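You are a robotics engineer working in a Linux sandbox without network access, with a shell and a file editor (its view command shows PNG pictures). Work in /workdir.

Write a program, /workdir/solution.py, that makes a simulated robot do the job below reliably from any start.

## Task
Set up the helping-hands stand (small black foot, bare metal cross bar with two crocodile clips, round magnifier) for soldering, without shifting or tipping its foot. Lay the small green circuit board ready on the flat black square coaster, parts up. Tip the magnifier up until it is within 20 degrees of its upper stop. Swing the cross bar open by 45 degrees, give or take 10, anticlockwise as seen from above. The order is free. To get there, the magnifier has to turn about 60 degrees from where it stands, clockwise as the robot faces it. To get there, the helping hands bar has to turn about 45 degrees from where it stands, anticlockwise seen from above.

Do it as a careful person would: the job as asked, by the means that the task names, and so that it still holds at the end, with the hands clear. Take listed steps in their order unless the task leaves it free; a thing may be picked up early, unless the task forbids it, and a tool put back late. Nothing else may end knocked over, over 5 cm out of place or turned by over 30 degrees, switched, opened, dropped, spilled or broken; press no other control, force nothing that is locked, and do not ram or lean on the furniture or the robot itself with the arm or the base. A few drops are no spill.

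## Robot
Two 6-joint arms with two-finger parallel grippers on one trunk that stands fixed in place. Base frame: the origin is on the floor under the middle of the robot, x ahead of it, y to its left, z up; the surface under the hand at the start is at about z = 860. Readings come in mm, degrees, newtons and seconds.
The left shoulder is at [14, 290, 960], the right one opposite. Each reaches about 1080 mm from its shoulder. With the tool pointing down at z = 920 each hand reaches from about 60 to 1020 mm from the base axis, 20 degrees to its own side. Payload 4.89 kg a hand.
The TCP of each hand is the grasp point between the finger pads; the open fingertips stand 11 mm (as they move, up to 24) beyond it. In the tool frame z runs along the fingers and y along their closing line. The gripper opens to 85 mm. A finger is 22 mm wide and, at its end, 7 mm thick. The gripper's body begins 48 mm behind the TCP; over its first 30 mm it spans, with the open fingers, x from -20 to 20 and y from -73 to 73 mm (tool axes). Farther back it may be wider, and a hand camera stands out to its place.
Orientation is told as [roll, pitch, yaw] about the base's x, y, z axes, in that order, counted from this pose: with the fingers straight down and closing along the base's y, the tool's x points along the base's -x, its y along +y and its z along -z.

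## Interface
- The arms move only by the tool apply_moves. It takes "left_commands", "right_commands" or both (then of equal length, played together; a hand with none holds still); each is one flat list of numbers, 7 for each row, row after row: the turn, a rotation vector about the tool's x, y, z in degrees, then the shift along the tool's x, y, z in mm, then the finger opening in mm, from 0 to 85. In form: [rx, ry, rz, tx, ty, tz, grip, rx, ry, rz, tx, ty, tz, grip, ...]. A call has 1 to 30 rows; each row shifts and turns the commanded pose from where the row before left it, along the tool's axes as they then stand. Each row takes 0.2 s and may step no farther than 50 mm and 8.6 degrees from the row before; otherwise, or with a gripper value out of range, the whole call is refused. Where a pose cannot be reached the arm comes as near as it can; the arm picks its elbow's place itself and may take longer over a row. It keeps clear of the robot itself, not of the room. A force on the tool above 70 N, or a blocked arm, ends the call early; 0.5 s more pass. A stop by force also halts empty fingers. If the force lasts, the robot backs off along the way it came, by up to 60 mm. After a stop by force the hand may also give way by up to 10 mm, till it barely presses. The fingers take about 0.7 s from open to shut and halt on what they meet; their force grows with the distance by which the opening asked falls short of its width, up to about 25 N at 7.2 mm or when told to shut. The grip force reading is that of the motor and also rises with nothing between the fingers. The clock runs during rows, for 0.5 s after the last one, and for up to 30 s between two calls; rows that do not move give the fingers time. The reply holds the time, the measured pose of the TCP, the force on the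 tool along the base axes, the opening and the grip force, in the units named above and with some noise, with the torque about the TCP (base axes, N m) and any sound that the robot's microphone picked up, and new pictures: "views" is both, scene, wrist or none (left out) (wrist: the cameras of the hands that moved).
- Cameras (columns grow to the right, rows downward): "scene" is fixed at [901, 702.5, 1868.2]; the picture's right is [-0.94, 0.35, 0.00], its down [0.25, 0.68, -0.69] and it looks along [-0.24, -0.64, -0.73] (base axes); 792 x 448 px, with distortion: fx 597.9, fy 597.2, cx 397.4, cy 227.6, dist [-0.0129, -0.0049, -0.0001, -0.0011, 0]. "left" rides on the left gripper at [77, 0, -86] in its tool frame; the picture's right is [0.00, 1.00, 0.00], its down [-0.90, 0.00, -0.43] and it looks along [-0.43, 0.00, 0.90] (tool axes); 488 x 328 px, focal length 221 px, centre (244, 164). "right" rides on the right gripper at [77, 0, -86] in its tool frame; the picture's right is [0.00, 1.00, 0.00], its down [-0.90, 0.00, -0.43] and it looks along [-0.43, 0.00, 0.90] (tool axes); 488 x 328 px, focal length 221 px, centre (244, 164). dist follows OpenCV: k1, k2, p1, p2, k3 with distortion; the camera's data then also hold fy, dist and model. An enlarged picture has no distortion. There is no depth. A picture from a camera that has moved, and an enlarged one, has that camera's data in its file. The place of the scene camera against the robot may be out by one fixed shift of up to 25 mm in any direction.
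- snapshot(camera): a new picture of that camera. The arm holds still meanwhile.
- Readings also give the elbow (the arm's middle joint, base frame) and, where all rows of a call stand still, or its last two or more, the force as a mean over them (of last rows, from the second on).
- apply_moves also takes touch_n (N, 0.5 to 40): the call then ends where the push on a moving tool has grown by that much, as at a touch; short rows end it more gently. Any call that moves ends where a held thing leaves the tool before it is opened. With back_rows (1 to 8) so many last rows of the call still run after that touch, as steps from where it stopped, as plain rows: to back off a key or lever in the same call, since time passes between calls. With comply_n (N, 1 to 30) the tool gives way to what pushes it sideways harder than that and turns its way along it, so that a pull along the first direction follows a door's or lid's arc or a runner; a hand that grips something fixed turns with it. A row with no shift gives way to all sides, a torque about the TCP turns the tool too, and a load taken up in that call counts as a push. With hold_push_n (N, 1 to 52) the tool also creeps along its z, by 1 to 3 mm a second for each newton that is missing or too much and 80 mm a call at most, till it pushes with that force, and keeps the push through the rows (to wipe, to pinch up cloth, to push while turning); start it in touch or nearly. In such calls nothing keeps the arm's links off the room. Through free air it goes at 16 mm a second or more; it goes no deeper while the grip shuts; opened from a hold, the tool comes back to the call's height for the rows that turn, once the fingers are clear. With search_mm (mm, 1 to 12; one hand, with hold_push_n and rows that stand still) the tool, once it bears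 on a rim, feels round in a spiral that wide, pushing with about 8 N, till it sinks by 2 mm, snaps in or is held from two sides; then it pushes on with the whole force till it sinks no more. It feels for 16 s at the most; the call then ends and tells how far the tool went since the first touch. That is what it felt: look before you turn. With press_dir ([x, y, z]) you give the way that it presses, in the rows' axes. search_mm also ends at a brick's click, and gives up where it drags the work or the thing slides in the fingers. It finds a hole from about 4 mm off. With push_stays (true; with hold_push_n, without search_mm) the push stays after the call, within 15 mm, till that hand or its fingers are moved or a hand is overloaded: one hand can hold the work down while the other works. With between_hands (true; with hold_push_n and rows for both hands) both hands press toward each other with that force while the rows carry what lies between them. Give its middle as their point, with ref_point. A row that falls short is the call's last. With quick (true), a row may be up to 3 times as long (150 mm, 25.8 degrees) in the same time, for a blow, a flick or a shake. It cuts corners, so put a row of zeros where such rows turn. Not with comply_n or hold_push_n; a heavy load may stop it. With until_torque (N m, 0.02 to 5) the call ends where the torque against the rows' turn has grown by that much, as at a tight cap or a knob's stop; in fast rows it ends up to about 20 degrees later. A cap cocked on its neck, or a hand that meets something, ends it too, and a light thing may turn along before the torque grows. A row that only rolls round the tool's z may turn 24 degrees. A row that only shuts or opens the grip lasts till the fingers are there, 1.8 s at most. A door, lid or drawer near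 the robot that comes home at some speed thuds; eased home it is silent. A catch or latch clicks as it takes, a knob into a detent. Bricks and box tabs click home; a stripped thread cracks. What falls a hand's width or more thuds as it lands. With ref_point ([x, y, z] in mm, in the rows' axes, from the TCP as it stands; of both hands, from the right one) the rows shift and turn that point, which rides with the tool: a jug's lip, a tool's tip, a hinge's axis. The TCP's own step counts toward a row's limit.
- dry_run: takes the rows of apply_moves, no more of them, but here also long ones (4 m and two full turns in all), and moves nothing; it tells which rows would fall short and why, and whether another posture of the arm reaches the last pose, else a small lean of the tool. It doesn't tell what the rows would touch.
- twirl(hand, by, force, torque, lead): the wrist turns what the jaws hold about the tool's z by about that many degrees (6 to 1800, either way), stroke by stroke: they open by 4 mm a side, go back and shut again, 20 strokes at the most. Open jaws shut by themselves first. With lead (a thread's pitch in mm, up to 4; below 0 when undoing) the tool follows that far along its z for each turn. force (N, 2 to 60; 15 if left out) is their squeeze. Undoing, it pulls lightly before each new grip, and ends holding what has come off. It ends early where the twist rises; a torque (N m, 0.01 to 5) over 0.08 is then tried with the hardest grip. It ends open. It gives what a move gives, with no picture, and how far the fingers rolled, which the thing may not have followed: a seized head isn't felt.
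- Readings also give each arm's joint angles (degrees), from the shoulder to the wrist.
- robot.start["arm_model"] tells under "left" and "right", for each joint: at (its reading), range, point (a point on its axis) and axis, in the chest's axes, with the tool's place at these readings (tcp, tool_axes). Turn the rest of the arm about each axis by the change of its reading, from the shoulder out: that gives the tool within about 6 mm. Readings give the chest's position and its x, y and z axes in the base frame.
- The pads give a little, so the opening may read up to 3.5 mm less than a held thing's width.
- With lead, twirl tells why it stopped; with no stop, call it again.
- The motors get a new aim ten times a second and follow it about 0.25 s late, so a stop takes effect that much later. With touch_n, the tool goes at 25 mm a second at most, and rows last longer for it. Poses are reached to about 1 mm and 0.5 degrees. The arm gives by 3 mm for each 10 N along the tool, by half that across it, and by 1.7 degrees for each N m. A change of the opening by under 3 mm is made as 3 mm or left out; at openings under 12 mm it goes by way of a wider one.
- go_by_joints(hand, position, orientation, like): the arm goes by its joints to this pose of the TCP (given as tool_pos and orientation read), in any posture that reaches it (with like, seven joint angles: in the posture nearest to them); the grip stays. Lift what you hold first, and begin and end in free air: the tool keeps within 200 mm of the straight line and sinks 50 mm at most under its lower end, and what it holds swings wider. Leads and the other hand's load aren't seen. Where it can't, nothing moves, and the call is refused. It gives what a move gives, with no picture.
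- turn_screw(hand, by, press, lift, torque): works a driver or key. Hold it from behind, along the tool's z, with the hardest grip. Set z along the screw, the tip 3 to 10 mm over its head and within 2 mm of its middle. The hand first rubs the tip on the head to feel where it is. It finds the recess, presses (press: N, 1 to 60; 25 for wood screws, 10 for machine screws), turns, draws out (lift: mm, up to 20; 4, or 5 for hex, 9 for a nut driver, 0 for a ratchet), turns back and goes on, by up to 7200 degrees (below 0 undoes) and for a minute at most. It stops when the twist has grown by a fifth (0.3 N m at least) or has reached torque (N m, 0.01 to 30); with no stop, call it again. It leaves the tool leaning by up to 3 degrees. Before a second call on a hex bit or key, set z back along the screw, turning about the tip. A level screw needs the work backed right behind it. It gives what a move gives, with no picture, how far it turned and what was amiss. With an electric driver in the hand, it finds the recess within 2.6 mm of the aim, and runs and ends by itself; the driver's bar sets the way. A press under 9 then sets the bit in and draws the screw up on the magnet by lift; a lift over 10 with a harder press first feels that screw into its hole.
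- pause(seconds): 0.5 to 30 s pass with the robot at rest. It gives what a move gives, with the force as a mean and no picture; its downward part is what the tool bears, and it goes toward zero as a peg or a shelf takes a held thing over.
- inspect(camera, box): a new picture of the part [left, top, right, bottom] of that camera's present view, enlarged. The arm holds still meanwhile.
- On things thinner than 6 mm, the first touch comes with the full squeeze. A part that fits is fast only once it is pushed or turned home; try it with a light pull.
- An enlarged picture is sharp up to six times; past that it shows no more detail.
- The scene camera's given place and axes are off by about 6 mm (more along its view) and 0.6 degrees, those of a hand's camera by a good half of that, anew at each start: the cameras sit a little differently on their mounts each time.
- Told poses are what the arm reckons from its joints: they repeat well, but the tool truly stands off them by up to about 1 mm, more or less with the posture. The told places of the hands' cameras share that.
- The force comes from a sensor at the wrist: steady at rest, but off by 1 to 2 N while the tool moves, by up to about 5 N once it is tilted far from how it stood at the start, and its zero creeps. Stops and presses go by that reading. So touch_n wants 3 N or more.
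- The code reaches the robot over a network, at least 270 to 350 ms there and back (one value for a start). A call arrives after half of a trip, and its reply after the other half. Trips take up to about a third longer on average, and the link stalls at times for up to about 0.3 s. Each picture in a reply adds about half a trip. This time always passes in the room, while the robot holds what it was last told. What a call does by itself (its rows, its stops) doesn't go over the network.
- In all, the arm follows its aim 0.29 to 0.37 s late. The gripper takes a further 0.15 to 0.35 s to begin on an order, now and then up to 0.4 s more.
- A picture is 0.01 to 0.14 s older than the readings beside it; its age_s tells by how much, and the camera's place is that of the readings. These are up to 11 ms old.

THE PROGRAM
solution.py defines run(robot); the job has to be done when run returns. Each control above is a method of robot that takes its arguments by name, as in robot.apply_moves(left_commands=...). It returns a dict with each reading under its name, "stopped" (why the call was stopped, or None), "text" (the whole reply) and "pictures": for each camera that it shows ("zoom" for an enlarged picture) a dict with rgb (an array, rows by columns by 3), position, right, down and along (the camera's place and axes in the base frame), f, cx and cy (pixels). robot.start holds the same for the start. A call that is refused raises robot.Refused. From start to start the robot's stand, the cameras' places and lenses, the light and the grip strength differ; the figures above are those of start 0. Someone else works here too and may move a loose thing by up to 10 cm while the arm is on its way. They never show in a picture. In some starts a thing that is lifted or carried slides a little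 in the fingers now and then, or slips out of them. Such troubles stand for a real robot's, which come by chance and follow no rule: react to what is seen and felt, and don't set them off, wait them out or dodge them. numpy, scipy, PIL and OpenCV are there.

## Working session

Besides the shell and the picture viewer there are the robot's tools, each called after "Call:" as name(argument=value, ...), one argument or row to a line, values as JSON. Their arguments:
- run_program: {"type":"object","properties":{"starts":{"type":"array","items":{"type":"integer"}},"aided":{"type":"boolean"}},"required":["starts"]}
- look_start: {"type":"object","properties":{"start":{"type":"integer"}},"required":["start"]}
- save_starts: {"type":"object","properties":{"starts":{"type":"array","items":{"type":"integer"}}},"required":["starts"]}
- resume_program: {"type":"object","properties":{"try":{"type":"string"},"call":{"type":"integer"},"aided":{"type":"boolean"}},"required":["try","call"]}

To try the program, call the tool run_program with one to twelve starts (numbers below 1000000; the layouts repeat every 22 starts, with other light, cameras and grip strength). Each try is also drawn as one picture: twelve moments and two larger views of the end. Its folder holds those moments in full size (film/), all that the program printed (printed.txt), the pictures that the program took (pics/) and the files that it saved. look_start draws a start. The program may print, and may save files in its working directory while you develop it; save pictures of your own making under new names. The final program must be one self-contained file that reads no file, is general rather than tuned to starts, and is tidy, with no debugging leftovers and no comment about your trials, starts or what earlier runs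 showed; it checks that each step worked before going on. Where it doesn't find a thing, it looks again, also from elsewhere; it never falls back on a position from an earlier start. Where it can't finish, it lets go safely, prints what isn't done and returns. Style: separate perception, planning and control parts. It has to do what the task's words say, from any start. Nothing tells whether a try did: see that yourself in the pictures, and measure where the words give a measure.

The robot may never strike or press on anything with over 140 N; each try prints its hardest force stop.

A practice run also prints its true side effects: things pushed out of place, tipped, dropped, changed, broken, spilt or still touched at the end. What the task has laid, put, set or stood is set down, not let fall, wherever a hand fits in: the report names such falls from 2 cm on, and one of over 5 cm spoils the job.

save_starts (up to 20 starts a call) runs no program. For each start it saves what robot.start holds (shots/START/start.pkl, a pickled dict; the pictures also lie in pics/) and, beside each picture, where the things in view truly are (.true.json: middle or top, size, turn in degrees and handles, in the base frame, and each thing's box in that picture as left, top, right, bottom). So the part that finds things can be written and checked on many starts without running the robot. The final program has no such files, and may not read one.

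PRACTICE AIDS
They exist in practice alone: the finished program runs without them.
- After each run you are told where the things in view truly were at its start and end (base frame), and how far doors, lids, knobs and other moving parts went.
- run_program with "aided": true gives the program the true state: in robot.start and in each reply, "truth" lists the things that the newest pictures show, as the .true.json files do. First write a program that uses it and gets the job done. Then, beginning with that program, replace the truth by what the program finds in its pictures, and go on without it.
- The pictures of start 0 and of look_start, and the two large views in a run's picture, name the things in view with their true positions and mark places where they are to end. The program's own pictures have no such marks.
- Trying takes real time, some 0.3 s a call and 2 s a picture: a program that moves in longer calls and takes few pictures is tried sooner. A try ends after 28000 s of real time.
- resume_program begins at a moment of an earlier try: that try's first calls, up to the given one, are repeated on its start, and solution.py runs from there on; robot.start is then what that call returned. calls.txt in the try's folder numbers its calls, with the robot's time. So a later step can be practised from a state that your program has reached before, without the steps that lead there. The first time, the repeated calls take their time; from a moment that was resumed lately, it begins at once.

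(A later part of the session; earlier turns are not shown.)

Call:
run_program(
  starts=[2311,4712,9013,15114,23015,38816,52017,77118,130419,420020,655021,900122],
)

```text
start 2311: the program ran to its end; ended at 221 s after 150 calls; force stops 0; side effects: none; picture: runs/022_start2311/film.png
truly, at the start (base frame, mm): green circuit board middle [725.0, -80.0, 867.0], turned -90.0 degrees; circuit board coaster middle [872.0, 103.0, 861.0], turned -57.0 degrees; magnifier middle [850.0, 18.0, 992.0], turned to -0.0 degrees (shut -40.0, open 70.0); helping hands bar middle [842.0, -31.0, 942.0], turned to 0.0 degrees (shut -90.0, open 90.0); laptop lid middle [678.0, -323.0, 985.0], turned to 101.8 degrees (shut 0.0, open 135.0); ctrl key middle [525.0, -194.0, 871.0], slid to -0.0 (shut 0.0, open 1.0); fn key middle [524.0, -216.0, 871.0], slid to -0.0 (shut 0.0, open 1.0); shift key middle [544.0, -204.0, 871.0], slid to -0.0 (shut 0.0, open 1.0); menu key middle [524.0, -235.0, 871.0], slid to -0.0 (shut 0.0, open 1.0); z key middle [544.0, -235.0, 871.0], slid to -0.0 (shut 0.0, open 1.0); caps key middle [564.0, -199.0, 871.0], slid to -0.0 (shut 0.0, open 1.0); a key middle [563.0, -226.0, 871.0], slid to -0.0 (shut 0.0, open 1.0); alt key middle [524.0, -254.0, 871.0], slid to -0.0 (shut 0.0, open 1.0); x key middle [544.0, -254.0, 871.0], slid to -0.0 (shut 0.0, open 1.0); s key middle [563.0, -245.0, 871.0], slid to -0.0 (shut 0.0, open 1.0); tab key middle [583.0, -197.0, 871.0], slid to -0.0 (shut 0.0, open 1.0)
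truly, at the end (base frame, mm): green circuit board middle [872.0, 103.0, 870.0], turned -57.0 degrees; circuit board coaster middle [872.0, 103.0, 861.0], turned -57.0 degrees; magnifier middle [833.0, -28.0, 1004.0], turned to 64.2 degrees (shut -40.0, open 70.0); helping hands bar middle [837.0, -34.0, 942.0], turned to 43.2 degrees (shut -90.0, open 90.0); emergency stop button middle [656.0, 223.0, 925.0], slid to 0.0 (shut 0.0, open 5.0); fume extractor switch middle [795.0, 249.0, 949.0], turned to -12.0 degrees (shut -12.0, open 12.0); emergency stop switch middle [656.0, 223.0, 887.0], turned -96.0 degrees; fume extractor middle [748.0, 294.0, 930.0], turned -51.0 degrees; rig wire middle [645.0, 150.0, 879.0]; rig wire middle [731.0, 116.0, 901.0]; rig wire middle [568.0, 147.0, 879.0]; rig wire middle [563.0, 148.0, 879.0]; rig wire middle [579.0, 126.0, 877.0]; rocker switch middle [633.0, 175.0, 866.0], turned -50.0 degrees; rig wire middle [617.0, 183.0, 867.0]; rig wire middle [594.0, 167.0, 868.0]
truly, parts that move: magnifier turns from -40 (shut) to 70 (open) degrees: -0 at the start, -0 to 64.5 on the way, 64.2 at the end; helping hands bar turns from -90 (shut) to 90 (open) degrees: 0 at the start, -0.1 to 43.2 on the way, 43.2 at the end; laptop lid turns from 0 (shut) to 135 (open) degrees: 101.8 at the start, 101.8 to 101.8 on the way, 101.8 at the end; ctrl key slides from 0 (shut) to 1 (open) mm: -0 at the start, -0 to -0 on the way, -0 at the end; fn key slides from 0 (shut) to 1 (open) mm: -0 at the start, -0 to -0 on the way, -0 at the end; shift key slides from 0 (shut) to 1 (open) mm: -0 at the start, -0 to -0 on the way, -0 at the end; menu key slides from 0 (shut) to 1 (open) mm: -0 at the start, -0 to -0 on the way, -0 at the end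; z key slides from 0 (shut) to 1 (open) mm: -0 at the start, -0 to -0 on the way, -0 at the end
Done.

start 4712: the program ran to its end; ended at 222 s after 150 calls; force stops 0; side effects: none; picture: runs/022_start4712/film.png
truly, at the start (base frame, mm): green circuit board middle [725.0, -130.0, 867.0], turned -90.0 degrees; circuit board coaster middle [871.0, 53.0, 861.0], turned -57.0 degrees; magnifier middle [850.0, -32.0, 992.0], turned to -0.0 degrees (shut -40.0, open 70.0); helping hands bar middle [842.0, -81.0, 942.0], turned to 0.0 degrees (shut -90.0, open 90.0); laptop lid middle [678.0, -373.0, 985.0], turned to 101.8 degrees (shut 0.0, open 135.0); fn key middle [524.0, -265.0, 871.0], slid to -0.0 (shut 0.0, open 1.0); menu key middle [524.0, -285.0, 871.0], slid to -0.0 (shut 0.0, open 1.0); ctrl key middle [525.0, -244.0, 871.0], slid to -0.0 (shut 0.0, open 1.0); alt key middle [524.0, -304.0, 871.0], slid to -0.0 (shut 0.0, open 1.0); z key middle [544.0, -285.0, 871.0], slid to -0.0 (shut 0.0, open 1.0); shift key middle [544.0, -254.0, 871.0], slid to -0.0 (shut 0.0, open 1.0); x key middle [544.0, -304.0, 871.0], slid to -0.0 (shut 0.0, open 1.0); a key middle [563.0, -275.0, 871.0], slid to -0.0 (shut 0.0, open 1.0); c key middle [543.0, -324.0, 871.0], slid to -0.0 (shut 0.0, open 1.0); s key middle [563.0, -295.0, 871.0], slid to -0.0 (shut 0.0, open 1.0); caps key middle [564.0, -249.0, 871.0], slid to -0.0 (shut 0.0, open 1.0)
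truly, at the end (base frame, mm): green circuit board middle [871.0, 53.0, 870.0], turned -57.0 degrees; circuit board coaster middle [871.0, 53.0, 861.0], turned -57.0 degrees; magnifier middle [832.0, -76.0, 1005.0], turned to 61.3 degrees (shut -40.0, open 70.0); helping hands bar middle [837.0, -84.0, 942.0], turned to 43.1 degrees (shut -90.0, open 90.0); emergency stop button middle [656.0, 173.0, 925.0], slid to 0.0 (shut 0.0, open 5.0); fume extractor switch middle [795.0, 199.0, 949.0], turned to -12.0 degrees (shut -12.0, open 12.0); fume extractor middle [748.0, 244.0, 930.0], turned -51.0 degrees; emergency stop switch middle [656.0, 173.0, 887.0], turned -96.0 degrees; motor rig switch middle [633.0, 125.0, 873.0], turned to -12.0 degrees (shut -12.0, open 12.0); fuse holder middle [580.0, 218.0, 876.0], turned -20.0 degrees; connector lever middle [629.0, 171.0, 869.0], turned to -0.0 degrees (shut 0.0, open 85.0); connector lever middle [624.0, 172.0, 869.0], turned to -0.0 degrees (shut 0.0, open 85.0); rig wire middle [645.0, 100.0, 879.0]; connector lever middle [636.0, 200.0, 869.0], turned to -0.0 degrees (shut 0.0, open 85.0); connector lever middle [617.0, 208.0, 869.0], turned to -0.0 degrees (shut 0.0, open 85.0); wired three-way connector middle [623.0, 170.0, 864.0], turned -18.0 degrees
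truly, parts that move: magnifier turns from -40 (shut) to 70 (open) degrees: -0 at the start, -0.7 to 61.5 on the way, 61.3 at the end; helping hands bar turns from -90 (shut) to 90 (open) degrees: 0 at the start, 0 to 43.1 on the way, 43.1 at the end; laptop lid turns from 0 (shut) to 135 (open) degrees: 101.8 at the start, 101.8 to 101.8 on the way, 101.8 at the end; fn key slides from 0 (shut) to 1 (open) mm: -0 at the start, -0 to -0 on the way, -0 at the end; menu key slides from 0 (shut) to 1 (open) mm: -0 at the start, -0 to -0 on the way, -0 at the end; ctrl key slides from 0 (shut) to 1 (open) mm: -0 at the start, -0 to -0 on the way, -0 at the end; alt key slides from 0 (shut) to 1 (open) mm: -0 at the start, -0 to -0 on the way, -0 at the end; z key slides from 0 (shut) to 1 (open) mm: -0 at the start, -0 to -0 on the way, -0 at the end
Done.

start 9013: the program ran to its end; ended at 216 s after 150 calls; force stops 0; side effects: none; picture: runs/022_start9013/film.png
truly, at the start (base frame, mm): green circuit board middle [725.0, -30.0, 867.0], turned -90.0 degrees; circuit board coaster middle [872.0, 153.0, 861.0], turned -57.0 degrees; magnifier middle [850.0, 68.0, 992.0], turned to -0.0 degrees (shut -40.0, open 70.0); helping hands bar middle [842.0, 19.0, 942.0], turned to 0.0 degrees (shut -90.0, open 90.0); laptop lid middle [678.0, -273.0, 985.0], turned to 101.8 degrees (shut 0.0, open 135.0); emergency stop button middle [656.0, 273.0, 925.0], slid to 0.0 (shut 0.0, open 5.0); rig wire middle [563.0, 198.0, 879.0]; rig wire middle [568.0, 197.0, 879.0]; rig wire middle [579.0, 176.0, 877.0]; encoder wire middle [529.0, 217.0, 871.0]; encoder wire middle [527.0, 223.0, 868.0]; rig wire middle [588.0, 48.0, 916.0]; alt key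 middle [524.0, -204.0, 871.0], slid to -0.0 (shut 0.0, open 1.0); gear motor middle [519.0, 266.0, 872.0], turned 97.0 degrees; x key middle [544.0, -204.0, 871.0], slid to -0.0 (shut 0.0, open 1.0); menu key middle [524.0, -185.0, 871.0], slid to -0.0 (shut 0.0, open 1.0)
truly, at the end (base frame, mm): green circuit board middle [872.0, 152.0, 870.0], turned -57.0 degrees; circuit board coaster middle [872.0, 153.0, 861.0], turned -57.0 degrees; magnifier middle [832.0, 24.0, 1004.0], turned to 62.3 degrees (shut -40.0, open 70.0); helping hands bar middle [836.0, 17.0, 942.0], turned to 45.0 degrees (shut -90.0, open 90.0); emergency stop button middle [656.0, 273.0, 925.0], slid to 0.0 (shut 0.0, open 5.0); rig wire middle [731.0, 166.0, 901.0]; rig wire middle [588.0, 48.0, 916.0]; rig wire middle [647.0, 53.0, 909.0]; rig wire middle [645.0, 200.0, 879.0]; rig wire middle [652.0, 49.0, 908.0]; rig wire middle [585.0, 56.0, 905.0]; rig wire middle [579.0, 176.0, 877.0]; fume extractor switch middle [795.0, 299.0, 949.0], turned to -12.0 degrees (shut -12.0, open 12.0); rig wire middle [568.0, 197.0, 879.0]; rig wire middle [563.0, 198.0, 879.0]; rig wire middle [646.0, 39.0, 905.0]
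truly, parts that move: magnifier turns from -40 (shut) to 70 (open) degrees: -0 at the start, -0.9 to 62.7 on the way, 62.3 at the end; helping hands bar turns from -90 (shut) to 90 (open) degrees: 0 at the start, 0 to 45 on the way, 45 at the end; laptop lid turns from 0 (shut) to 135 (open) degrees: 101.8 at the start, 101.8 to 101.8 on the way, 101.8 at the end; emergency stop button slides from 0 (shut) to 5 (open) mm: 0 at the start, 0 to 0 on the way, 0 at the end; alt key slides from 0 (shut) to 1 (open) mm: -0 at the start, -0 to -0 on the way, -0 at the end; x key slides from 0 (shut) to 1 (open) mm: -0 at the start, -0 to -0 on the way, -0 at the end; menu key slides from 0 (shut) to 1 (open) mm: -0 at the start, -0 to -0 on the way, -0 at the end; fume extractor switch turns from -12 (shut) to 12 (open) degrees: -12 at the start, -12 to -12 on the way, -12 at the end
Done.

start 15114: the program ran to its end; ended at 225 s after 150 calls; force stops 0; side effects: none; picture: runs/022_start15114/film.png
truly, at the start (base frame, mm): green circuit board middle [725.0, -130.0, 867.0], turned -90.0 degrees; circuit board coaster middle [872.0, 53.0, 861.0], turned -57.0 degrees; magnifier middle [850.0, -32.0, 992.0], turned to -0.0 degrees (shut -40.0, open 70.0); helping hands bar middle [842.0, -81.0, 942.0], turned to 0.0 degrees (shut -90.0, open 90.0); laptop lid middle [678.0, -373.0, 985.0], turned to 101.8 degrees (shut 0.0, open 135.0); ctrl key middle [525.0, -244.0, 871.0], slid to -0.0 (shut 0.0, open 1.0); fn key middle [524.0, -266.0, 871.0], slid to -0.0 (shut 0.0, open 1.0); shift key middle [544.0, -254.0, 871.0], slid to -0.0 (shut 0.0, open 1.0); caps key middle [564.0, -249.0, 871.0], slid to -0.0 (shut 0.0, open 1.0);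 menu key middle [524.0, -285.0, 871.0], slid to -0.0 (shut 0.0, open 1.0); z key middle [544.0, -285.0, 871.0], slid to -0.0 (shut 0.0, open 1.0); a key middle [563.0, -276.0, 871.0], slid to -0.0 (shut 0.0, open 1.0); tab key middle [583.0, -247.0, 871.0], slid to -0.0 (shut 0.0, open 1.0); motor shaft middle [483.0, 175.0, 872.0], turned to 0.0 degrees (shut 0.0, open 360.0); alt key middle [524.0, -304.0, 871.0], slid to -0.0 (shut 0.0, open 1.0); q key middle [583.0, -271.0, 871.0], slid to -0.0 (shut 0.0, open 1.0)
truly, at the end (base frame, mm): green circuit board middle [872.0, 53.0, 870.0], turned -57.0 degrees; circuit board coaster middle [872.0, 53.0, 861.0], turned -57.0 degrees; magnifier middle [832.0, -76.0, 1005.0], turned to 61.4 degrees (shut -40.0, open 70.0); helping hands bar middle [836.0, -84.0, 942.0], turned to 45.0 degrees (shut -90.0, open 90.0); emergency stop button middle [656.0, 173.0, 925.0], slid to 0.0 (shut 0.0, open 5.0); fume extractor switch middle [795.0, 199.0, 949.0], turned to -12.0 degrees (shut -12.0, open 12.0); fume extractor middle [748.0, 244.0, 930.0], turned -51.0 degrees; emergency stop switch middle [656.0, 173.0, 887.0], turned -96.0 degrees; fuse holder middle [580.0, 218.0, 876.0], turned -20.0 degrees; motor rig switch middle [633.0, 125.0, 873.0], turned to -12.0 degrees (shut -12.0, open 12.0); connector lever middle [629.0, 170.0, 869.0], turned to -0.0 degrees (shut 0.0, open 85.0); connector lever middle [624.0, 172.0, 869.0], turned to -0.0 degrees (shut 0.0, open 85.0); connector lever middle [618.0, 174.0, 869.0], turned to -0.0 degrees (shut 0.0, open 85.0); rig wire middle [645.0, 100.0, 879.0]; connector lever middle [637.0, 200.0, 869.0], turned to -0.0 degrees (shut 0.0, open 85.0); connector lever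 middle [617.0, 208.0, 869.0], turned to -0.0 degrees (shut 0.0, open 85.0)
truly, parts that move: magnifier turns from -40 (shut) to 70 (open) degrees: -0 at the start, -1.4 to 61.6 on the way, 61.4 at the end; helping hands bar turns from -90 (shut) to 90 (open) degrees: 0 at the start, 0 to 45 on the way, 45 at the end; laptop lid turns from 0 (shut) to 135 (open) degrees: 101.8 at the start, 101.8 to 101.8 on the way, 101.8 at the end; ctrl key slides from 0 (shut) to 1 (open) mm: -0 at the start, -0 to -0 on the way, -0 at the end; fn key slides from 0 (shut) to 1 (open) mm: -0 at the start, -0 to -0 on the way, -0 at the end; shift key slides from 0 (shut) to 1 (open) mm: -0 at the start, -0 to -0 on the way, -0 at the end; caps key slides from 0 (shut) to 1 (open) mm: -0 at the start, -0 to -0 on the way, -0 at the end; menu key slides from 0 (shut) to 1 (open) mm: -0 at the start, -0 to -0 on the way, -0 at the end
Done.

start 23015: the program ran to its end; ended at 210 s after 150 calls; force stops 0; side effects: none; picture: runs/022_start23015/film.png
truly, at the start (base frame, mm): green circuit board middle [725.0, -30.0, 867.0], turned -90.0 degrees; circuit board coaster middle [871.0, 153.0, 861.0], turned -57.0 degrees; magnifier middle [850.0, 68.0, 992.0], turned to -0.0 degrees (shut -40.0, open 70.0); helping hands bar middle [842.0, 19.0, 942.0], turned to 0.0 degrees (shut -90.0, open 90.0); emergency stop button middle [656.0, 273.0, 925.0], slid to 0.0 (shut 0.0, open 5.0); gear motor middle [519.0, 266.0, 872.0], turned 97.0 degrees; ctrl key middle [525.0, -144.0, 871.0], slid to -0.0 (shut 0.0, open 1.0); fn key middle [524.0, -165.0, 871.0], slid to -0.0 (shut 0.0, open 1.0); menu key middle [524.0, -185.0, 871.0], slid to -0.0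 (shut 0.0, open 1.0); encoder wire middle [529.0, 217.0, 871.0]; rig wire middle [563.0, 198.0, 879.0]; shift key middle [544.0, -154.0, 871.0], slid to -0.0 (shut 0.0, open 1.0); laptop lid middle [678.0, -273.0, 985.0], turned to 101.8 degrees (shut 0.0, open 135.0); encoder wire middle [527.0, 223.0, 868.0]; rig wire middle [568.0, 197.0, 879.0]; alt key middle [524.0, -204.0, 871.0], slid to -0.0 (shut 0.0, open 1.0)
truly, at the end (base frame, mm): green circuit board middle [872.0, 154.0, 870.0], turned -57.0 degrees; circuit board coaster middle [871.0, 153.0, 861.0], turned -57.0 degrees; magnifier middle [833.0, 24.0, 1005.0], turned to 59.6 degrees (shut -40.0, open 70.0); helping hands bar middle [838.0, 16.0, 942.0], turned to 41.8 degrees (shut -90.0, open 90.0); emergency stop button middle [656.0, 273.0, 925.0], slid to 0.0 (shut 0.0, open 5.0); rig wire middle [731.0, 166.0, 901.0]; rig wire middle [588.0, 48.0, 916.0]; rig wire middle [647.0, 53.0, 909.0]; rig wire middle [645.0, 200.0, 879.0]; rig wire middle [652.0, 49.0, 908.0]; rig wire middle [579.0, 176.0, 877.0]; fume extractor switch middle [795.0, 299.0, 949.0], turned to -12.0 degrees (shut -12.0, open 12.0); rig wire middle [568.0, 197.0, 879.0]; rig wire middle [563.0, 198.0, 879.0]; rig wire middle [646.0, 40.0, 905.0]; rig wire middle [667.0, 170.0, 872.0]
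truly, parts that move: magnifier turns from -40 (shut) to 70 (open) degrees: -0 at the start, -1.4 to 59.7 on the way, 59.6 at the end; helping hands bar turns from -90 (shut) to 90 (open) degrees: 0 at the start, 0 to 41.8 on the way, 41.8 at the end; emergency stop button slides from 0 (shut) to 5 (open) mm: 0 at the start, 0 to 0 on the way, 0 at the end; ctrl key slides from 0 (shut) to 1 (open) mm: -0 at the start, -0 to -0 on the way, -0 at the end; fn key slides from 0 (shut) to 1 (open) mm: -0 at the start, -0 to -0 on the way, -0 at the end; menu key slides from 0 (shut) to 1 (open) mm: -0 at the start, -0 to -0 on the way, -0 at the end; shift key slides from 0 (shut) to 1 (open) mm: -0 at the start, -0 to -0 on the way, -0 at the end; laptop lid turns from 0 (shut) to 135 (open) degrees: 101.8 at the start, 101.8 to 101.8 on the way, 101.8 at the end
Done.

start 38816: the program ran to its end; ended at 212 s after 150 calls; force stops 0; side effects: none; picture: runs/022_start38816/film.png
truly, at the start (base frame, mm): green circuit board middle [725.0, -130.0, 867.0], turned -90.0 degrees; circuit board coaster middle [872.0, 53.0, 861.0], turned -57.0 degrees; magnifier middle [850.0, -32.0, 992.0], turned to -0.0 degrees (shut -40.0, open 70.0); helping hands bar middle [842.0, -81.0, 942.0], turned to 0.0 degrees (shut -90.0, open 90.0); emergency stop button middle [656.0, 173.0, 925.0], slid to 0.0 (shut 0.0, open 5.0); laptop lid middle [678.0, -373.0, 985.0], turned to 101.8 degrees (shut 0.0, open 135.0); fuse holder middle [580.0, 218.0, 876.0], turned -20.0 degrees; gear motor middle [519.0, 166.0, 872.0], turned 97.0 degrees; standing screwdriver middle [612.0, 335.0, 929.0], turned -65.0 degrees; wired two-way connector middle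 [543.0, 221.0, 864.0], turned 80.0 degrees; rig wire middle [541.0, 232.0, 863.0]; rig wire middle [563.0, 98.0, 879.0]; encoder wire middle [529.0, 117.0, 871.0]; encoder wire middle [527.0, 123.0, 868.0]; rig wire middle [568.0, 97.0, 879.0]; emergency stop switch middle [656.0, 173.0, 887.0], turned -96.0 degrees
truly, at the end (base frame, mm): green circuit board middle [873.0, 53.0, 870.0], turned -58.0 degrees; circuit board coaster middle [872.0, 53.0, 861.0], turned -57.0 degrees; magnifier middle [832.0, -76.0, 1005.0], turned to 61.7 degrees (shut -40.0, open 70.0); helping hands bar middle [836.0, -84.0, 942.0], turned to 44.3 degrees (shut -90.0, open 90.0); emergency stop button middle [656.0, 173.0, 925.0], slid to 0.0 (shut 0.0, open 5.0); fume extractor switch middle [795.0, 199.0, 949.0], turned to -12.0 degrees (shut -12.0, open 12.0); fume extractor middle [748.0, 244.0, 930.0], turned -51.0 degrees; emergency stop switch middle [656.0, 173.0, 887.0], turned -96.0 degrees; fuse holder middle [580.0, 218.0, 876.0], turned -20.0 degrees; motor rig switch middle [633.0, 125.0, 873.0], turned to -12.0 degrees (shut -12.0, open 12.0); rig wire middle [645.0, 100.0, 879.0]; wired three-way connector middle [623.0, 169.0, 864.0], turned -18.0 degrees; standing screwdriver middle [612.0, 335.0, 929.0], turned -65.0 degrees; rig wire middle [617.0, 133.0, 867.0]; wired inline connector middle [627.0, 204.0, 864.0], turned -114.0 degrees; rocker switch middle [633.0, 125.0, 866.0], turned -50.0 degrees
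truly, parts that move: magnifier turns from -40 (shut) to 70 (open) degrees: -0 at the start, -0.8 to 62 on the way, 61.7 at the end; helping hands bar turns from -90 (shut) to 90 (open) degrees: 0 at the start, 0 to 44.3 on the way, 44.3 at the end; emergency stop button slides from 0 (shut) to 5 (open) mm: 0 at the start, 0 to 0 on the way, 0 at the end; laptop lid turns from 0 (shut) to 135 (open) degrees: 101.8 at the start, 101.8 to 101.8 on the way, 101.8 at the end; fume extractor switch turns from -12 (shut) to 12 (open) degrees: -12 at the start, -12 to -12 on the way, -12 at the end; motor rig switch turns from -12 (shut) to 12 (open) degrees: -12 at the start, -12 to -12 on the way, -12 at the end; temperature dial turns from 0 (shut) to 300 (open) degrees: 60 at the start, 60 to 60 on the way, 60 at the end; soldering station switch turns from -12 (shut) to 12 (open) degrees: -12 at the start, -12 to -12 on the way, -12 at the end
Done.

start 52017: the program ran to its end; ended at 209 s after 150 calls; force stops 0; side effects: none; picture: runs/022_start52017/film.png
truly, at the start (base frame, mm): green circuit board middle [725.0, -80.0, 867.0], turned -90.0 degrees; circuit board coaster middle [872.0, 103.0, 861.0], turned -57.0 degrees; magnifier middle [850.0, 18.0, 992.0], turned to -0.0 degrees (shut -40.0, open 70.0); helping hands bar middle [842.0, -31.0, 942.0], turned to 0.0 degrees (shut -90.0, open 90.0); laptop lid middle [678.0, -323.0, 985.0], turned to 101.8 degrees (shut 0.0, open 135.0); ctrl key middle [525.0, -194.0, 871.0], slid to -0.0 (shut 0.0, open 1.0); fn key middle [524.0, -216.0, 871.0], slid to -0.0 (shut 0.0, open 1.0); shift key middle [544.0, -204.0, 871.0], slid to -0.0 (shut 0.0, open 1.0); menu key middle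 [524.0, -235.0, 871.0], slid to -0.0 (shut 0.0, open 1.0); caps key middle [564.0, -199.0, 871.0], slid to -0.0 (shut 0.0, open 1.0); z key middle [544.0, -235.0, 871.0], slid to -0.0 (shut 0.0, open 1.0); a key middle [563.0, -226.0, 871.0], slid to -0.0 (shut 0.0, open 1.0); alt key middle [524.0, -254.0, 871.0], slid to -0.0 (shut 0.0, open 1.0); x key middle [544.0, -254.0, 871.0], slid to -0.0 (shut 0.0, open 1.0); tab key middle [583.0, -197.0, 871.0], slid to -0.0 (shut 0.0, open 1.0); s key middle [563.0, -245.0, 871.0], slid to -0.0 (shut 0.0, open 1.0)
truly, at the end (base frame, mm): green circuit board middle [873.0, 102.0, 870.0], turned -58.0 degrees; circuit board coaster middle [872.0, 103.0, 861.0], turned -57.0 degrees; magnifier middle [833.0, -26.0, 1005.0], turned to 60.1 degrees (shut -40.0, open 70.0); helping hands bar middle [838.0, -34.0, 942.0], turned to 41.8 degrees (shut -90.0, open 90.0); emergency stop button middle [656.0, 223.0, 925.0], slid to 0.0 (shut 0.0, open 5.0); fume extractor switch middle [795.0, 249.0, 949.0], turned to -12.0 degrees (shut -12.0, open 12.0); emergency stop switch middle [656.0, 223.0, 887.0], turned -96.0 degrees; fume extractor middle [748.0, 294.0, 930.0], turned -51.0 degrees; rig wire middle [645.0, 150.0, 879.0]; rig wire middle [731.0, 116.0, 901.0]; motor rig switch middle [633.0, 175.0, 873.0], turned to -12.0 degrees (shut -12.0, open 12.0); rig wire middle [568.0, 147.0, 879.0]; rig wire middle [563.0, 148.0, 879.0]; rig wire middle [579.0, 126.0, 877.0]; rocker switch middle [633.0, 175.0, 866.0], turned -50.0 degrees; rig wire middle [617.0, 183.0, 867.0]
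truly, parts that move: magnifier turns from -40 (shut) to 70 (open) degrees: -0 at the start, -1.1 to 60.4 on the way, 60.1 at the end; helping hands bar turns from -90 (shut) to 90 (open) degrees: 0 at the start, 0 to 41.8 on the way, 41.8 at the end; laptop lid turns from 0 (shut) to 135 (open) degrees: 101.8 at the start, 101.8 to 101.8 on the way, 101.8 at the end; ctrl key slides from 0 (shut) to 1 (open) mm: -0 at the start, -0 to -0 on the way, -0 at the end; fn key slides from 0 (shut) to 1 (open) mm: -0 at the start, -0 to -0 on the way, -0 at the end; shift key slides from 0 (shut) to 1 (open) mm: -0 at the start, -0 to -0 on the way, -0 at the end; menu key slides from 0 (shut) to 1 (open) mm: -0 at the start, -0 to -0 on the way, -0 at the end; caps key slides from 0 (shut) to 1 (open) mm: -0 at the start, -0 to -0 on the way, -0 at the end
Done.

start 77118: the program ran to its end; ended at 204 s after 150 calls; force stops 0; side effects: none; picture: runs/022_start77118/film.png
truly, at the start (base frame, mm): green circuit board middle [725.0, -130.0, 867.0], turned -90.0 degrees; circuit board coaster middle [872.0, 53.0, 861.0], turned -57.0 degrees; magnifier middle [850.0, -32.0, 992.0], turned to -0.0 degrees (shut -40.0, open 70.0); helping hands bar middle [842.0, -81.0, 942.0], turned to 0.0 degrees (shut -90.0, open 90.0); emergency stop button middle [656.0, 173.0, 925.0], slid to 0.0 (shut 0.0, open 5.0); gear motor middle [519.0, 166.0, 872.0], turned 97.0 degrees; fuse holder middle [580.0, 218.0, 876.0], turned -20.0 degrees; rig wire middle [563.0, 98.0, 879.0]; rig wire middle [568.0, 97.0, 879.0]; encoder wire middle [529.0, 117.0, 871.0]; encoder wire middle [527.0, 123.0, 868.0]; wired two-way connector middle [543.0, 221.0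, 864.0], turned 80.0 degrees; wired five-way connector middle [552.0, 127.0, 864.0], turned -96.0 degrees; rig wire middle [541.0, 232.0, 863.0]; emergency stop switch middle [656.0, 173.0, 887.0], turned -96.0 degrees; rig wire middle [579.0, 76.0, 877.0]
truly, at the end (base frame, mm): green circuit board middle [873.0, 53.0, 870.0], turned -57.0 degrees; circuit board coaster middle [872.0, 53.0, 861.0], turned -57.0 degrees; magnifier middle [833.0, -77.0, 1004.0], turned to 62.3 degrees (shut -40.0, open 70.0); helping hands bar middle [837.0, -84.0, 942.0], turned to 43.4 degrees (shut -90.0, open 90.0); emergency stop button middle [656.0, 173.0, 925.0], slid to 0.0 (shut 0.0, open 5.0); fume extractor switch middle [795.0, 199.0, 949.0], turned to -12.0 degrees (shut -12.0, open 12.0); fume extractor middle [748.0, 244.0, 930.0], turned -51.0 degrees; emergency stop switch middle [656.0, 173.0, 887.0], turned -96.0 degrees; motor rig switch middle [633.0, 125.0, 873.0], turned to -12.0 degrees (shut -12.0, open 12.0); fuse holder middle [580.0, 218.0, 876.0], turned -20.0 degrees; rig wire middle [645.0, 100.0, 879.0]; wired three-way connector middle [623.0, 169.0, 864.0], turned -18.0 degrees; rig wire middle [617.0, 133.0, 867.0]; standing screwdriver middle [612.0, 335.0, 929.0], turned -65.0 degrees; wired inline connector middle [627.0, 204.0, 864.0], turned -114.0 degrees; rig wire middle [731.0, 66.0, 901.0]
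truly, parts that move: magnifier turns from -40 (shut) to 70 (open) degrees: -0 at the start, -0 to 62.4 on the way, 62.3 at the end; helping hands bar turns from -90 (shut) to 90 (open) degrees: 0 at the start, 0 to 43.4 on the way, 43.4 at the end; emergency stop button slides from 0 (shut) to 5 (open) mm: 0 at the start, 0 to 0 on the way, 0 at the end; fume extractor switch turns from -12 (shut) to 12 (open) degrees: -12 at the start, -12 to -12 on the way, -12 at the end; motor rig switch turns from -12 (shut) to 12 (open) degrees: -12 at the start, -12 to -12 on the way, -12 at the end; temperature dial turns from 0 (shut) to 300 (open) degrees: 60 at the start, 60 to 60 on the way, 60 at the end; soldering station switch turns from -12 (shut) to 12 (open) degrees: -12 at the start, -12 to -12 on the way, -12 at the end; crocodile clip jaw turns from 0 (shut) to 25 (open) degrees: -0 at the start, -0 to -0 on the way, -0 at the end
Done.

start 130419: the program ran to its end; ended at 236 s after 173 calls; force stops 0; side effects: none; picture: runs/022_start130419/film.png
truly, at the start (base frame, mm): green circuit board middle [725.0, -30.0, 867.0], turned -90.0 degrees; circuit board coaster middle [871.0, 153.0, 861.0], turned -57.0 degrees; magnifier middle [850.0, 68.0, 992.0], turned to -0.0 degrees (shut -40.0, open 70.0); helping hands bar middle [842.0, 19.0, 942.0], turned to 0.0 degrees (shut -90.0, open 90.0); ctrl key middle [525.0, -144.0, 871.0], slid to -0.0 (shut 0.0, open 1.0); fn key middle [524.0, -165.0, 871.0], slid to -0.0 (shut 0.0, open 1.0); menu key middle [524.0, -185.0, 871.0], slid to -0.0 (shut 0.0, open 1.0); shift key middle [544.0, -154.0, 871.0], slid to -0.0 (shut 0.0, open 1.0); alt key middle [524.0, -204.0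, 871.0], slid to -0.0 (shut 0.0, open 1.0); laptop lid middle [678.0, -273.0, 985.0], turned to 101.8 degrees (shut 0.0, open 135.0); z key middle [544.0, -185.0, 871.0], slid to -0.0 (shut 0.0, open 1.0); caps key middle [564.0, -149.0, 871.0], slid to -0.0 (shut 0.0, open 1.0); x key middle [544.0, -204.0, 871.0], slid to -0.0 (shut 0.0, open 1.0); a key middle [563.0, -175.0, 871.0], slid to -0.0 (shut 0.0, open 1.0); s key middle [563.0, -195.0, 871.0], slid to -0.0 (shut 0.0, open 1.0); c key middle [543.0, -224.0, 871.0], slid to -0.0 (shut 0.0, open 1.0)
truly, at the end (base frame, mm): green circuit board middle [872.0, 154.0, 870.0], turned -57.0 degrees; circuit board coaster middle [871.0, 153.0, 861.0], turned -57.0 degrees; magnifier middle [832.0, 24.0, 1005.0], turned to 61.1 degrees (shut -40.0, open 70.0); helping hands bar middle [836.0, 17.0, 942.0], turned to 44.3 degrees (shut -90.0, open 90.0); emergency stop button middle [656.0, 273.0, 925.0], slid to 0.0 (shut 0.0, open 5.0); rig wire middle [731.0, 166.0, 901.0]; rig wire middle [588.0, 48.0, 916.0]; rig wire middle [647.0, 53.0, 909.0]; rig wire middle [645.0, 200.0, 879.0]; rig wire middle [652.0, 49.0, 908.0]; rig wire middle [585.0, 56.0, 905.0]; rig wire middle [579.0, 176.0, 877.0]; fume extractor switch middle [795.0, 299.0, 949.0], turned to -12.0 degrees (shut -12.0, open 12.0); rig wire middle [568.0, 197.0, 879.0]; rig wire middle [563.0, 198.0, 879.0]; rig wire middle [646.0, 40.0, 905.0]
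truly, parts that move: magnifier turns from -40 (shut) to 70 (open) degrees: -0 at the start, -0.8 to 61.1 on the way, 61.1 at the end; helping hands bar turns from -90 (shut) to 90 (open) degrees: 0 at the start, 0 to 44.3 on the way, 44.3 at the end; ctrl key slides from 0 (shut) to 1 (open) mm: -0 at the start, -0 to -0 on the way, -0 at the end; fn key slides from 0 (shut) to 1 (open) mm: -0 at the start, -0 to -0 on the way, -0 at the end; menu key slides from 0 (shut) to 1 (open) mm: -0 at the start, -0 to -0 on the way, -0 at the end; shift key slides from 0 (shut) to 1 (open) mm: -0 at the start, -0 to -0 on the way, -0 at the end; alt key slides from 0 (shut) to 1 (open) mm: -0 at the start, -0 to -0 on the way, -0 at the end; laptop lid turns from 0 (shut) to 135 (open) degrees: 101.8 at the start, 101.8 to 101.8 on the way, 101.8 at the end
Done.

start 420020: the program ran to its end; ended at 212 s after 150 calls; force stops 0; side effects: none; picture: runs/022_start420020/film.png
truly, at the start (base frame, mm): green circuit board middle [675.0, -130.0, 867.0], turned -90.0 degrees; circuit board coaster middle [822.0, 53.0, 861.0], turned -57.0 degrees; magnifier middle [800.0, -32.0, 992.0], turned to -0.0 degrees (shut -40.0, open 70.0); helping hands bar middle [792.0, -81.0, 942.0], turned to 0.0 degrees (shut -90.0, open 90.0); laptop lid middle [628.0, -373.0, 985.0], turned to 101.8 degrees (shut 0.0, open 135.0); function key middle [568.0, -283.0, 871.0], slid to -0.0 (shut 0.0, open 1.0); function key middle [569.0, -263.0, 871.0], slid to -0.0 (shut 0.0, open 1.0); function key middle [568.0, -303.0, 871.0], slid to -0.0 (shut 0.0, open 1.0); esc key middle [569.0, -243.0, 871.0], slid to -0.0 (shut 0.0, open 1.0); two key middle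 [552.0, -281.0, 871.0], slid to -0.0 (shut 0.0, open 1.0); one key middle [552.0, -261.0, 871.0], slid to -0.0 (shut 0.0, open 1.0); three key middle [552.0, -300.0, 871.0], slid to -0.0 (shut 0.0, open 1.0); tick key middle [553.0, -242.0, 871.0], slid to -0.0 (shut 0.0, open 1.0); function key middle [568.0, -323.0, 871.0], slid to -0.0 (shut 0.0, open 1.0); four key middle [552.0, -319.0, 871.0], slid to -0.0 (shut 0.0, open 1.0); q key middle [533.0, -271.0, 871.0], slid to -0.0 (shut 0.0, open 1.0)
truly, at the end (base frame, mm): green circuit board middle [822.0, 52.0, 870.0], turned -57.0 degrees; circuit board coaster middle [822.0, 53.0, 861.0], turned -57.0 degrees; magnifier middle [782.0, -75.0, 1005.0], turned to 60.4 degrees (shut -40.0, open 70.0); helping hands bar middle [787.0, -84.0, 942.0], turned to 43.8 degrees (shut -90.0, open 90.0); emergency stop button middle [606.0, 173.0, 925.0], slid to 0.0 (shut 0.0, open 5.0); fume extractor switch middle [745.0, 199.0, 949.0], turned to -12.0 degrees (shut -12.0, open 12.0); fume extractor middle [698.0, 244.0, 930.0], turned -51.0 degrees; extractor fan middle [710.0, 253.0, 921.0], turned to 0.0 degrees (shut 0.0, open 360.0); emergency stop switch middle [606.0, 173.0, 887.0], turned -96.0 degrees; temperature dial middle [919.0, 140.0, 1223.0], turned to 60.0 degrees (shut 0.0, open 300.0); rig wire middle [681.0, 66.0, 901.0]; rig wire middle [595.0, 100.0, 879.0]; encoder wire middle [687.0, 80.0, 887.0]; connector lever middle [587.0, 200.0, 869.0], turned to -0.0 degrees (shut 0.0, open 85.0); motor rig switch middle [583.0, 125.0, 873.0], turned to -12.0 degrees (shut -12.0, open 12.0); connector lever middle [579.0, 170.0, 869.0], turned to -0.0 degrees (shut 0.0, open 85.0)
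truly, parts that move: magnifier turns from -40 (shut) to 70 (open) degrees: -0 at the start, -0.8 to 60.6 on the way, 60.4 at the end; helping hands bar turns from -90 (shut) to 90 (open) degrees: 0 at the start, 0 to 43.8 on the way, 43.8 at the end; laptop lid turns from 0 (shut) to 135 (open) degrees: 101.8 at the start, 101.8 to 101.8 on the way, 101.8 at the end; function key slides from 0 (shut) to 1 (open) mm: -0 at the start, -0 to -0 on the way, -0 at the end; esc key slides from 0 (shut) to 1 (open) mm: -0 at the start, -0 to -0 on the way, -0 at the end; two key slides from 0 (shut) to 1 (open) mm: -0 at the start, -0 to -0 on the way, -0 at the end; one key slides from 0 (shut) to 1 (open) mm: -0 at the start, -0 to -0 on the way, -0 at the end; three key slides from 0 (shut) to 1 (open) mm: -0 at the start, -0 to -0 on the way, -0 at the end
Done.

start 655021: the program ran to its end; ended at 216 s after 150 calls; force stops 0; side effects: none; picture: runs/022_start655021/film.png
truly, at the start (base frame, mm): green circuit board middle [725.0, -30.0, 867.0], turned -90.0 degrees; circuit board coaster middle [872.0, 153.0, 861.0], turned -57.0 degrees; magnifier middle [850.0, 68.0, 992.0], turned to -0.0 degrees (shut -40.0, open 70.0); helping hands bar middle [842.0, 19.0, 942.0], turned to 0.0 degrees (shut -90.0, open 90.0); laptop lid middle [678.0, -273.0, 985.0], turned to 101.8 degrees (shut 0.0, open 135.0); emergency stop button middle [656.0, 273.0, 925.0], slid to 0.0 (shut 0.0, open 5.0); standing screwdriver middle [612.0, 435.0, 929.0], turned -65.0 degrees; fume extractor middle [748.0, 344.0, 930.0], turned -51.0 degrees; fuse holder middle [580.0, 318.0, 876.0], turned -20.0 degrees; extractor fan middle [760.0, 353.0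, 921.0], turned to 0.0 degrees (shut 0.0, open 360.0); emergency stop switch middle [656.0, 273.0, 887.0], turned -96.0 degrees; connector lever middle [637.0, 300.0, 869.0], turned to -0.0 degrees (shut 0.0, open 85.0); short screwdriver middle [668.0, 376.0, 867.0], turned -56.0 degrees; e key middle [583.0, -209.0, 871.0], slid to -0.0 (shut 0.0, open 1.0); w key middle [583.0, -190.0, 871.0], slid to -0.0 (shut 0.0, open 1.0); s key middle [563.0, -195.0, 871.0], slid to -0.0 (shut 0.0, open 1.0)
truly, at the end (base frame, mm): green circuit board middle [872.0, 152.0, 870.0], turned -57.0 degrees; circuit board coaster middle [872.0, 153.0, 861.0], turned -57.0 degrees; magnifier middle [832.0, 25.0, 1005.0], turned to 60.8 degrees (shut -40.0, open 70.0); helping hands bar middle [837.0, 17.0, 942.0], turned to 43.8 degrees (shut -90.0, open 90.0); emergency stop button middle [656.0, 273.0, 925.0], slid to 0.0 (shut 0.0, open 5.0); rig wire middle [588.0, 48.0, 916.0]; rig wire middle [731.0, 166.0, 901.0]; rig wire middle [647.0, 53.0, 909.0]; rig wire middle [645.0, 200.0, 879.0]; rig wire middle [652.0, 49.0, 908.0]; rig wire middle [585.0, 56.0, 905.0]; rig wire middle [579.0, 176.0, 877.0]; rig wire middle [568.0, 197.0, 879.0]; rig wire middle [646.0, 39.0, 905.0]; rig wire middle [563.0, 198.0, 879.0]; fume extractor switch middle [795.0, 299.0, 949.0], turned to -12.0 degrees (shut -12.0, open 12.0)
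truly, parts that move: magnifier turns from -40 (shut) to 70 (open) degrees: -0 at the start, -0.8 to 61 on the way, 60.8 at the end; helping hands bar turns from -90 (shut) to 90 (open) degrees: 0 at the start, 0 to 43.9 on the way, 43.8 at the end; laptop lid turns from 0 (shut) to 135 (open) degrees: 101.8 at the start, 101.8 to 101.8 on the way, 101.8 at the end; emergency stop button slides from 0 (shut) to 5 (open) mm: 0 at the start, 0 to 0 on the way, 0 at the end; extractor fan turns from 0 (shut) to 360 (open) degrees: 0 at the start, 0 to 0 on the way, 0 at the end; connector lever turns from 0 (shut) to 85 (open) degrees: -0 at the start, -0 to -0 on the way, -0 at the end; e key slides from 0 (shut) to 1 (open) mm: -0 at the start, -0 to -0 on the way, -0 at the end; w key slides from 0 (shut) to 1 (open) mm: -0 at the start, -0 to -0 on the way, -0 at the end
Done.

start 900122: the program ran to its end; ended at 211 s after 150 calls; force stops 0; side effects: none; picture: runs/022_start900122/film.png
truly, at the start (base frame, mm): green circuit board middle [675.0, -130.0, 867.0], turned -90.0 degrees; circuit board coaster middle [822.0, 53.0, 861.0], turned -57.0 degrees; magnifier middle [800.0, -32.0, 992.0], turned to -0.0 degrees (shut -40.0, open 70.0); helping hands bar middle [792.0, -81.0, 942.0], turned to 0.0 degrees (shut -90.0, open 90.0); emergency stop button middle [606.0, 173.0, 925.0], slid to 0.0 (shut 0.0, open 5.0); laptop lid middle [628.0, -373.0, 985.0], turned to 101.8 degrees (shut 0.0, open 135.0); standing screwdriver middle [562.0, 335.0, 929.0], turned -65.0 degrees; fuse holder middle [530.0, 218.0, 876.0], turned -20.0 degrees; connector lever middle [491.0, 224.0, 869.0], turned to -0.0 degrees (shut 0.0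, open 85.0); connector lever middle [490.0, 219.0, 869.0], turned to -0.0 degrees (shut 0.0, open 85.0); emergency stop switch middle [606.0, 173.0, 887.0], turned -96.0 degrees; connector lever middle [567.0, 208.0, 869.0], turned to -0.0 degrees (shut 0.0, open 85.0); wired two-way connector middle [493.0, 221.0, 864.0], turned 80.0 degrees; gear motor middle [469.0, 166.0, 872.0], turned 97.0 degrees; rig wire middle [553.0, 210.0, 864.0]; fume extractor middle [698.0, 244.0, 930.0], turned -51.0 degrees
truly, at the end (base frame, mm): green circuit board middle [822.0, 53.0, 870.0], turned -57.0 degrees; circuit board coaster middle [822.0, 53.0, 861.0], turned -57.0 degrees; magnifier middle [783.0, -77.0, 1004.0], turned to 63.7 degrees (shut -40.0, open 70.0); helping hands bar middle [786.0, -84.0, 942.0], turned to 43.8 degrees (shut -90.0, open 90.0); emergency stop button middle [606.0, 173.0, 925.0], slid to 0.0 (shut 0.0, open 5.0); fume extractor switch middle [745.0, 199.0, 949.0], turned to -12.0 degrees (shut -12.0, open 12.0); fume extractor middle [698.0, 244.0, 930.0], turned -51.0 degrees; extractor fan middle [710.0, 253.0, 921.0], turned to 0.0 degrees (shut 0.0, open 360.0); emergency stop switch middle [606.0, 173.0, 887.0], turned -96.0 degrees; temperature dial middle [919.0, 140.0, 1223.0], turned to 60.0 degrees (shut 0.0, open 300.0); rig wire middle [681.0, 66.0, 901.0]; rig wire middle [595.0, 100.0, 879.0]; encoder wire middle [687.0, 80.0, 887.0]; motor rig switch middle [583.0, 125.0, 873.0], turned to -12.0 degrees (shut -12.0, open 12.0); connector lever middle [587.0, 200.0, 869.0], turned to -0.0 degrees (shut 0.0, open 85.0); connector lever middle [579.0, 170.0, 869.0], turned to -0.0 degrees (shut 0.0, open 85.0)
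truly, parts that move: magnifier turns from -40 (shut) to 70 (open) degrees: -0 at the start, -0 to 63.7 on the way, 63.7 at the end; helping hands bar turns from -90 (shut) to 90 (open) degrees: 0 at the start, -0.6 to 43.8 on the way, 43.8 at the end; emergency stop button slides from 0 (shut) to 5 (open) mm: 0 at the start, 0 to 0 on the way, 0 at the end; laptop lid turns from 0 (shut) to 135 (open) degrees: 101.8 at the start, 101.8 to 101.8 on the way, 101.8 at the end; connector lever turns from 0 (shut) to 85 (open) degrees: -0 at the start, -0 to -0 on the way, -0 at the end; connector lever turns from 0 (shut) to 85 (open) degrees: -0 at the start, -0 to -0 on the way, -0 at the end; connector lever turns from 0 (shut) to 85 (open) degrees: -0 at the start, -0 to -0 on the way, -0 at the end; fume extractor switch turns from -12 (shut) to 12 (open) degrees: -12 at the start, -12 to -12 on the way, -12 at the end
Done.
```

```bash
cd /workdir && ls runs | tail -5; ls runs/021* | head -40
```

```text
022_start52017
022_start655021
022_start77118
022_start900122
022_start9013
runs/021_start101:
calls.txt
film
film.png
pics
printed.txt
solution.py

runs/021_start102:
calls.txt
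film
film.png
pics
printed.txt
solution.py

runs/021_start103:
calls.txt
film
film.png
pics
printed.txt
solution.py

runs/021_start104:
calls.txt
film
film.png
pics
printed.txt
solution.py

runs/021_start105:
calls.txt
film
film.png
pics
printed.txt
solution.py
```

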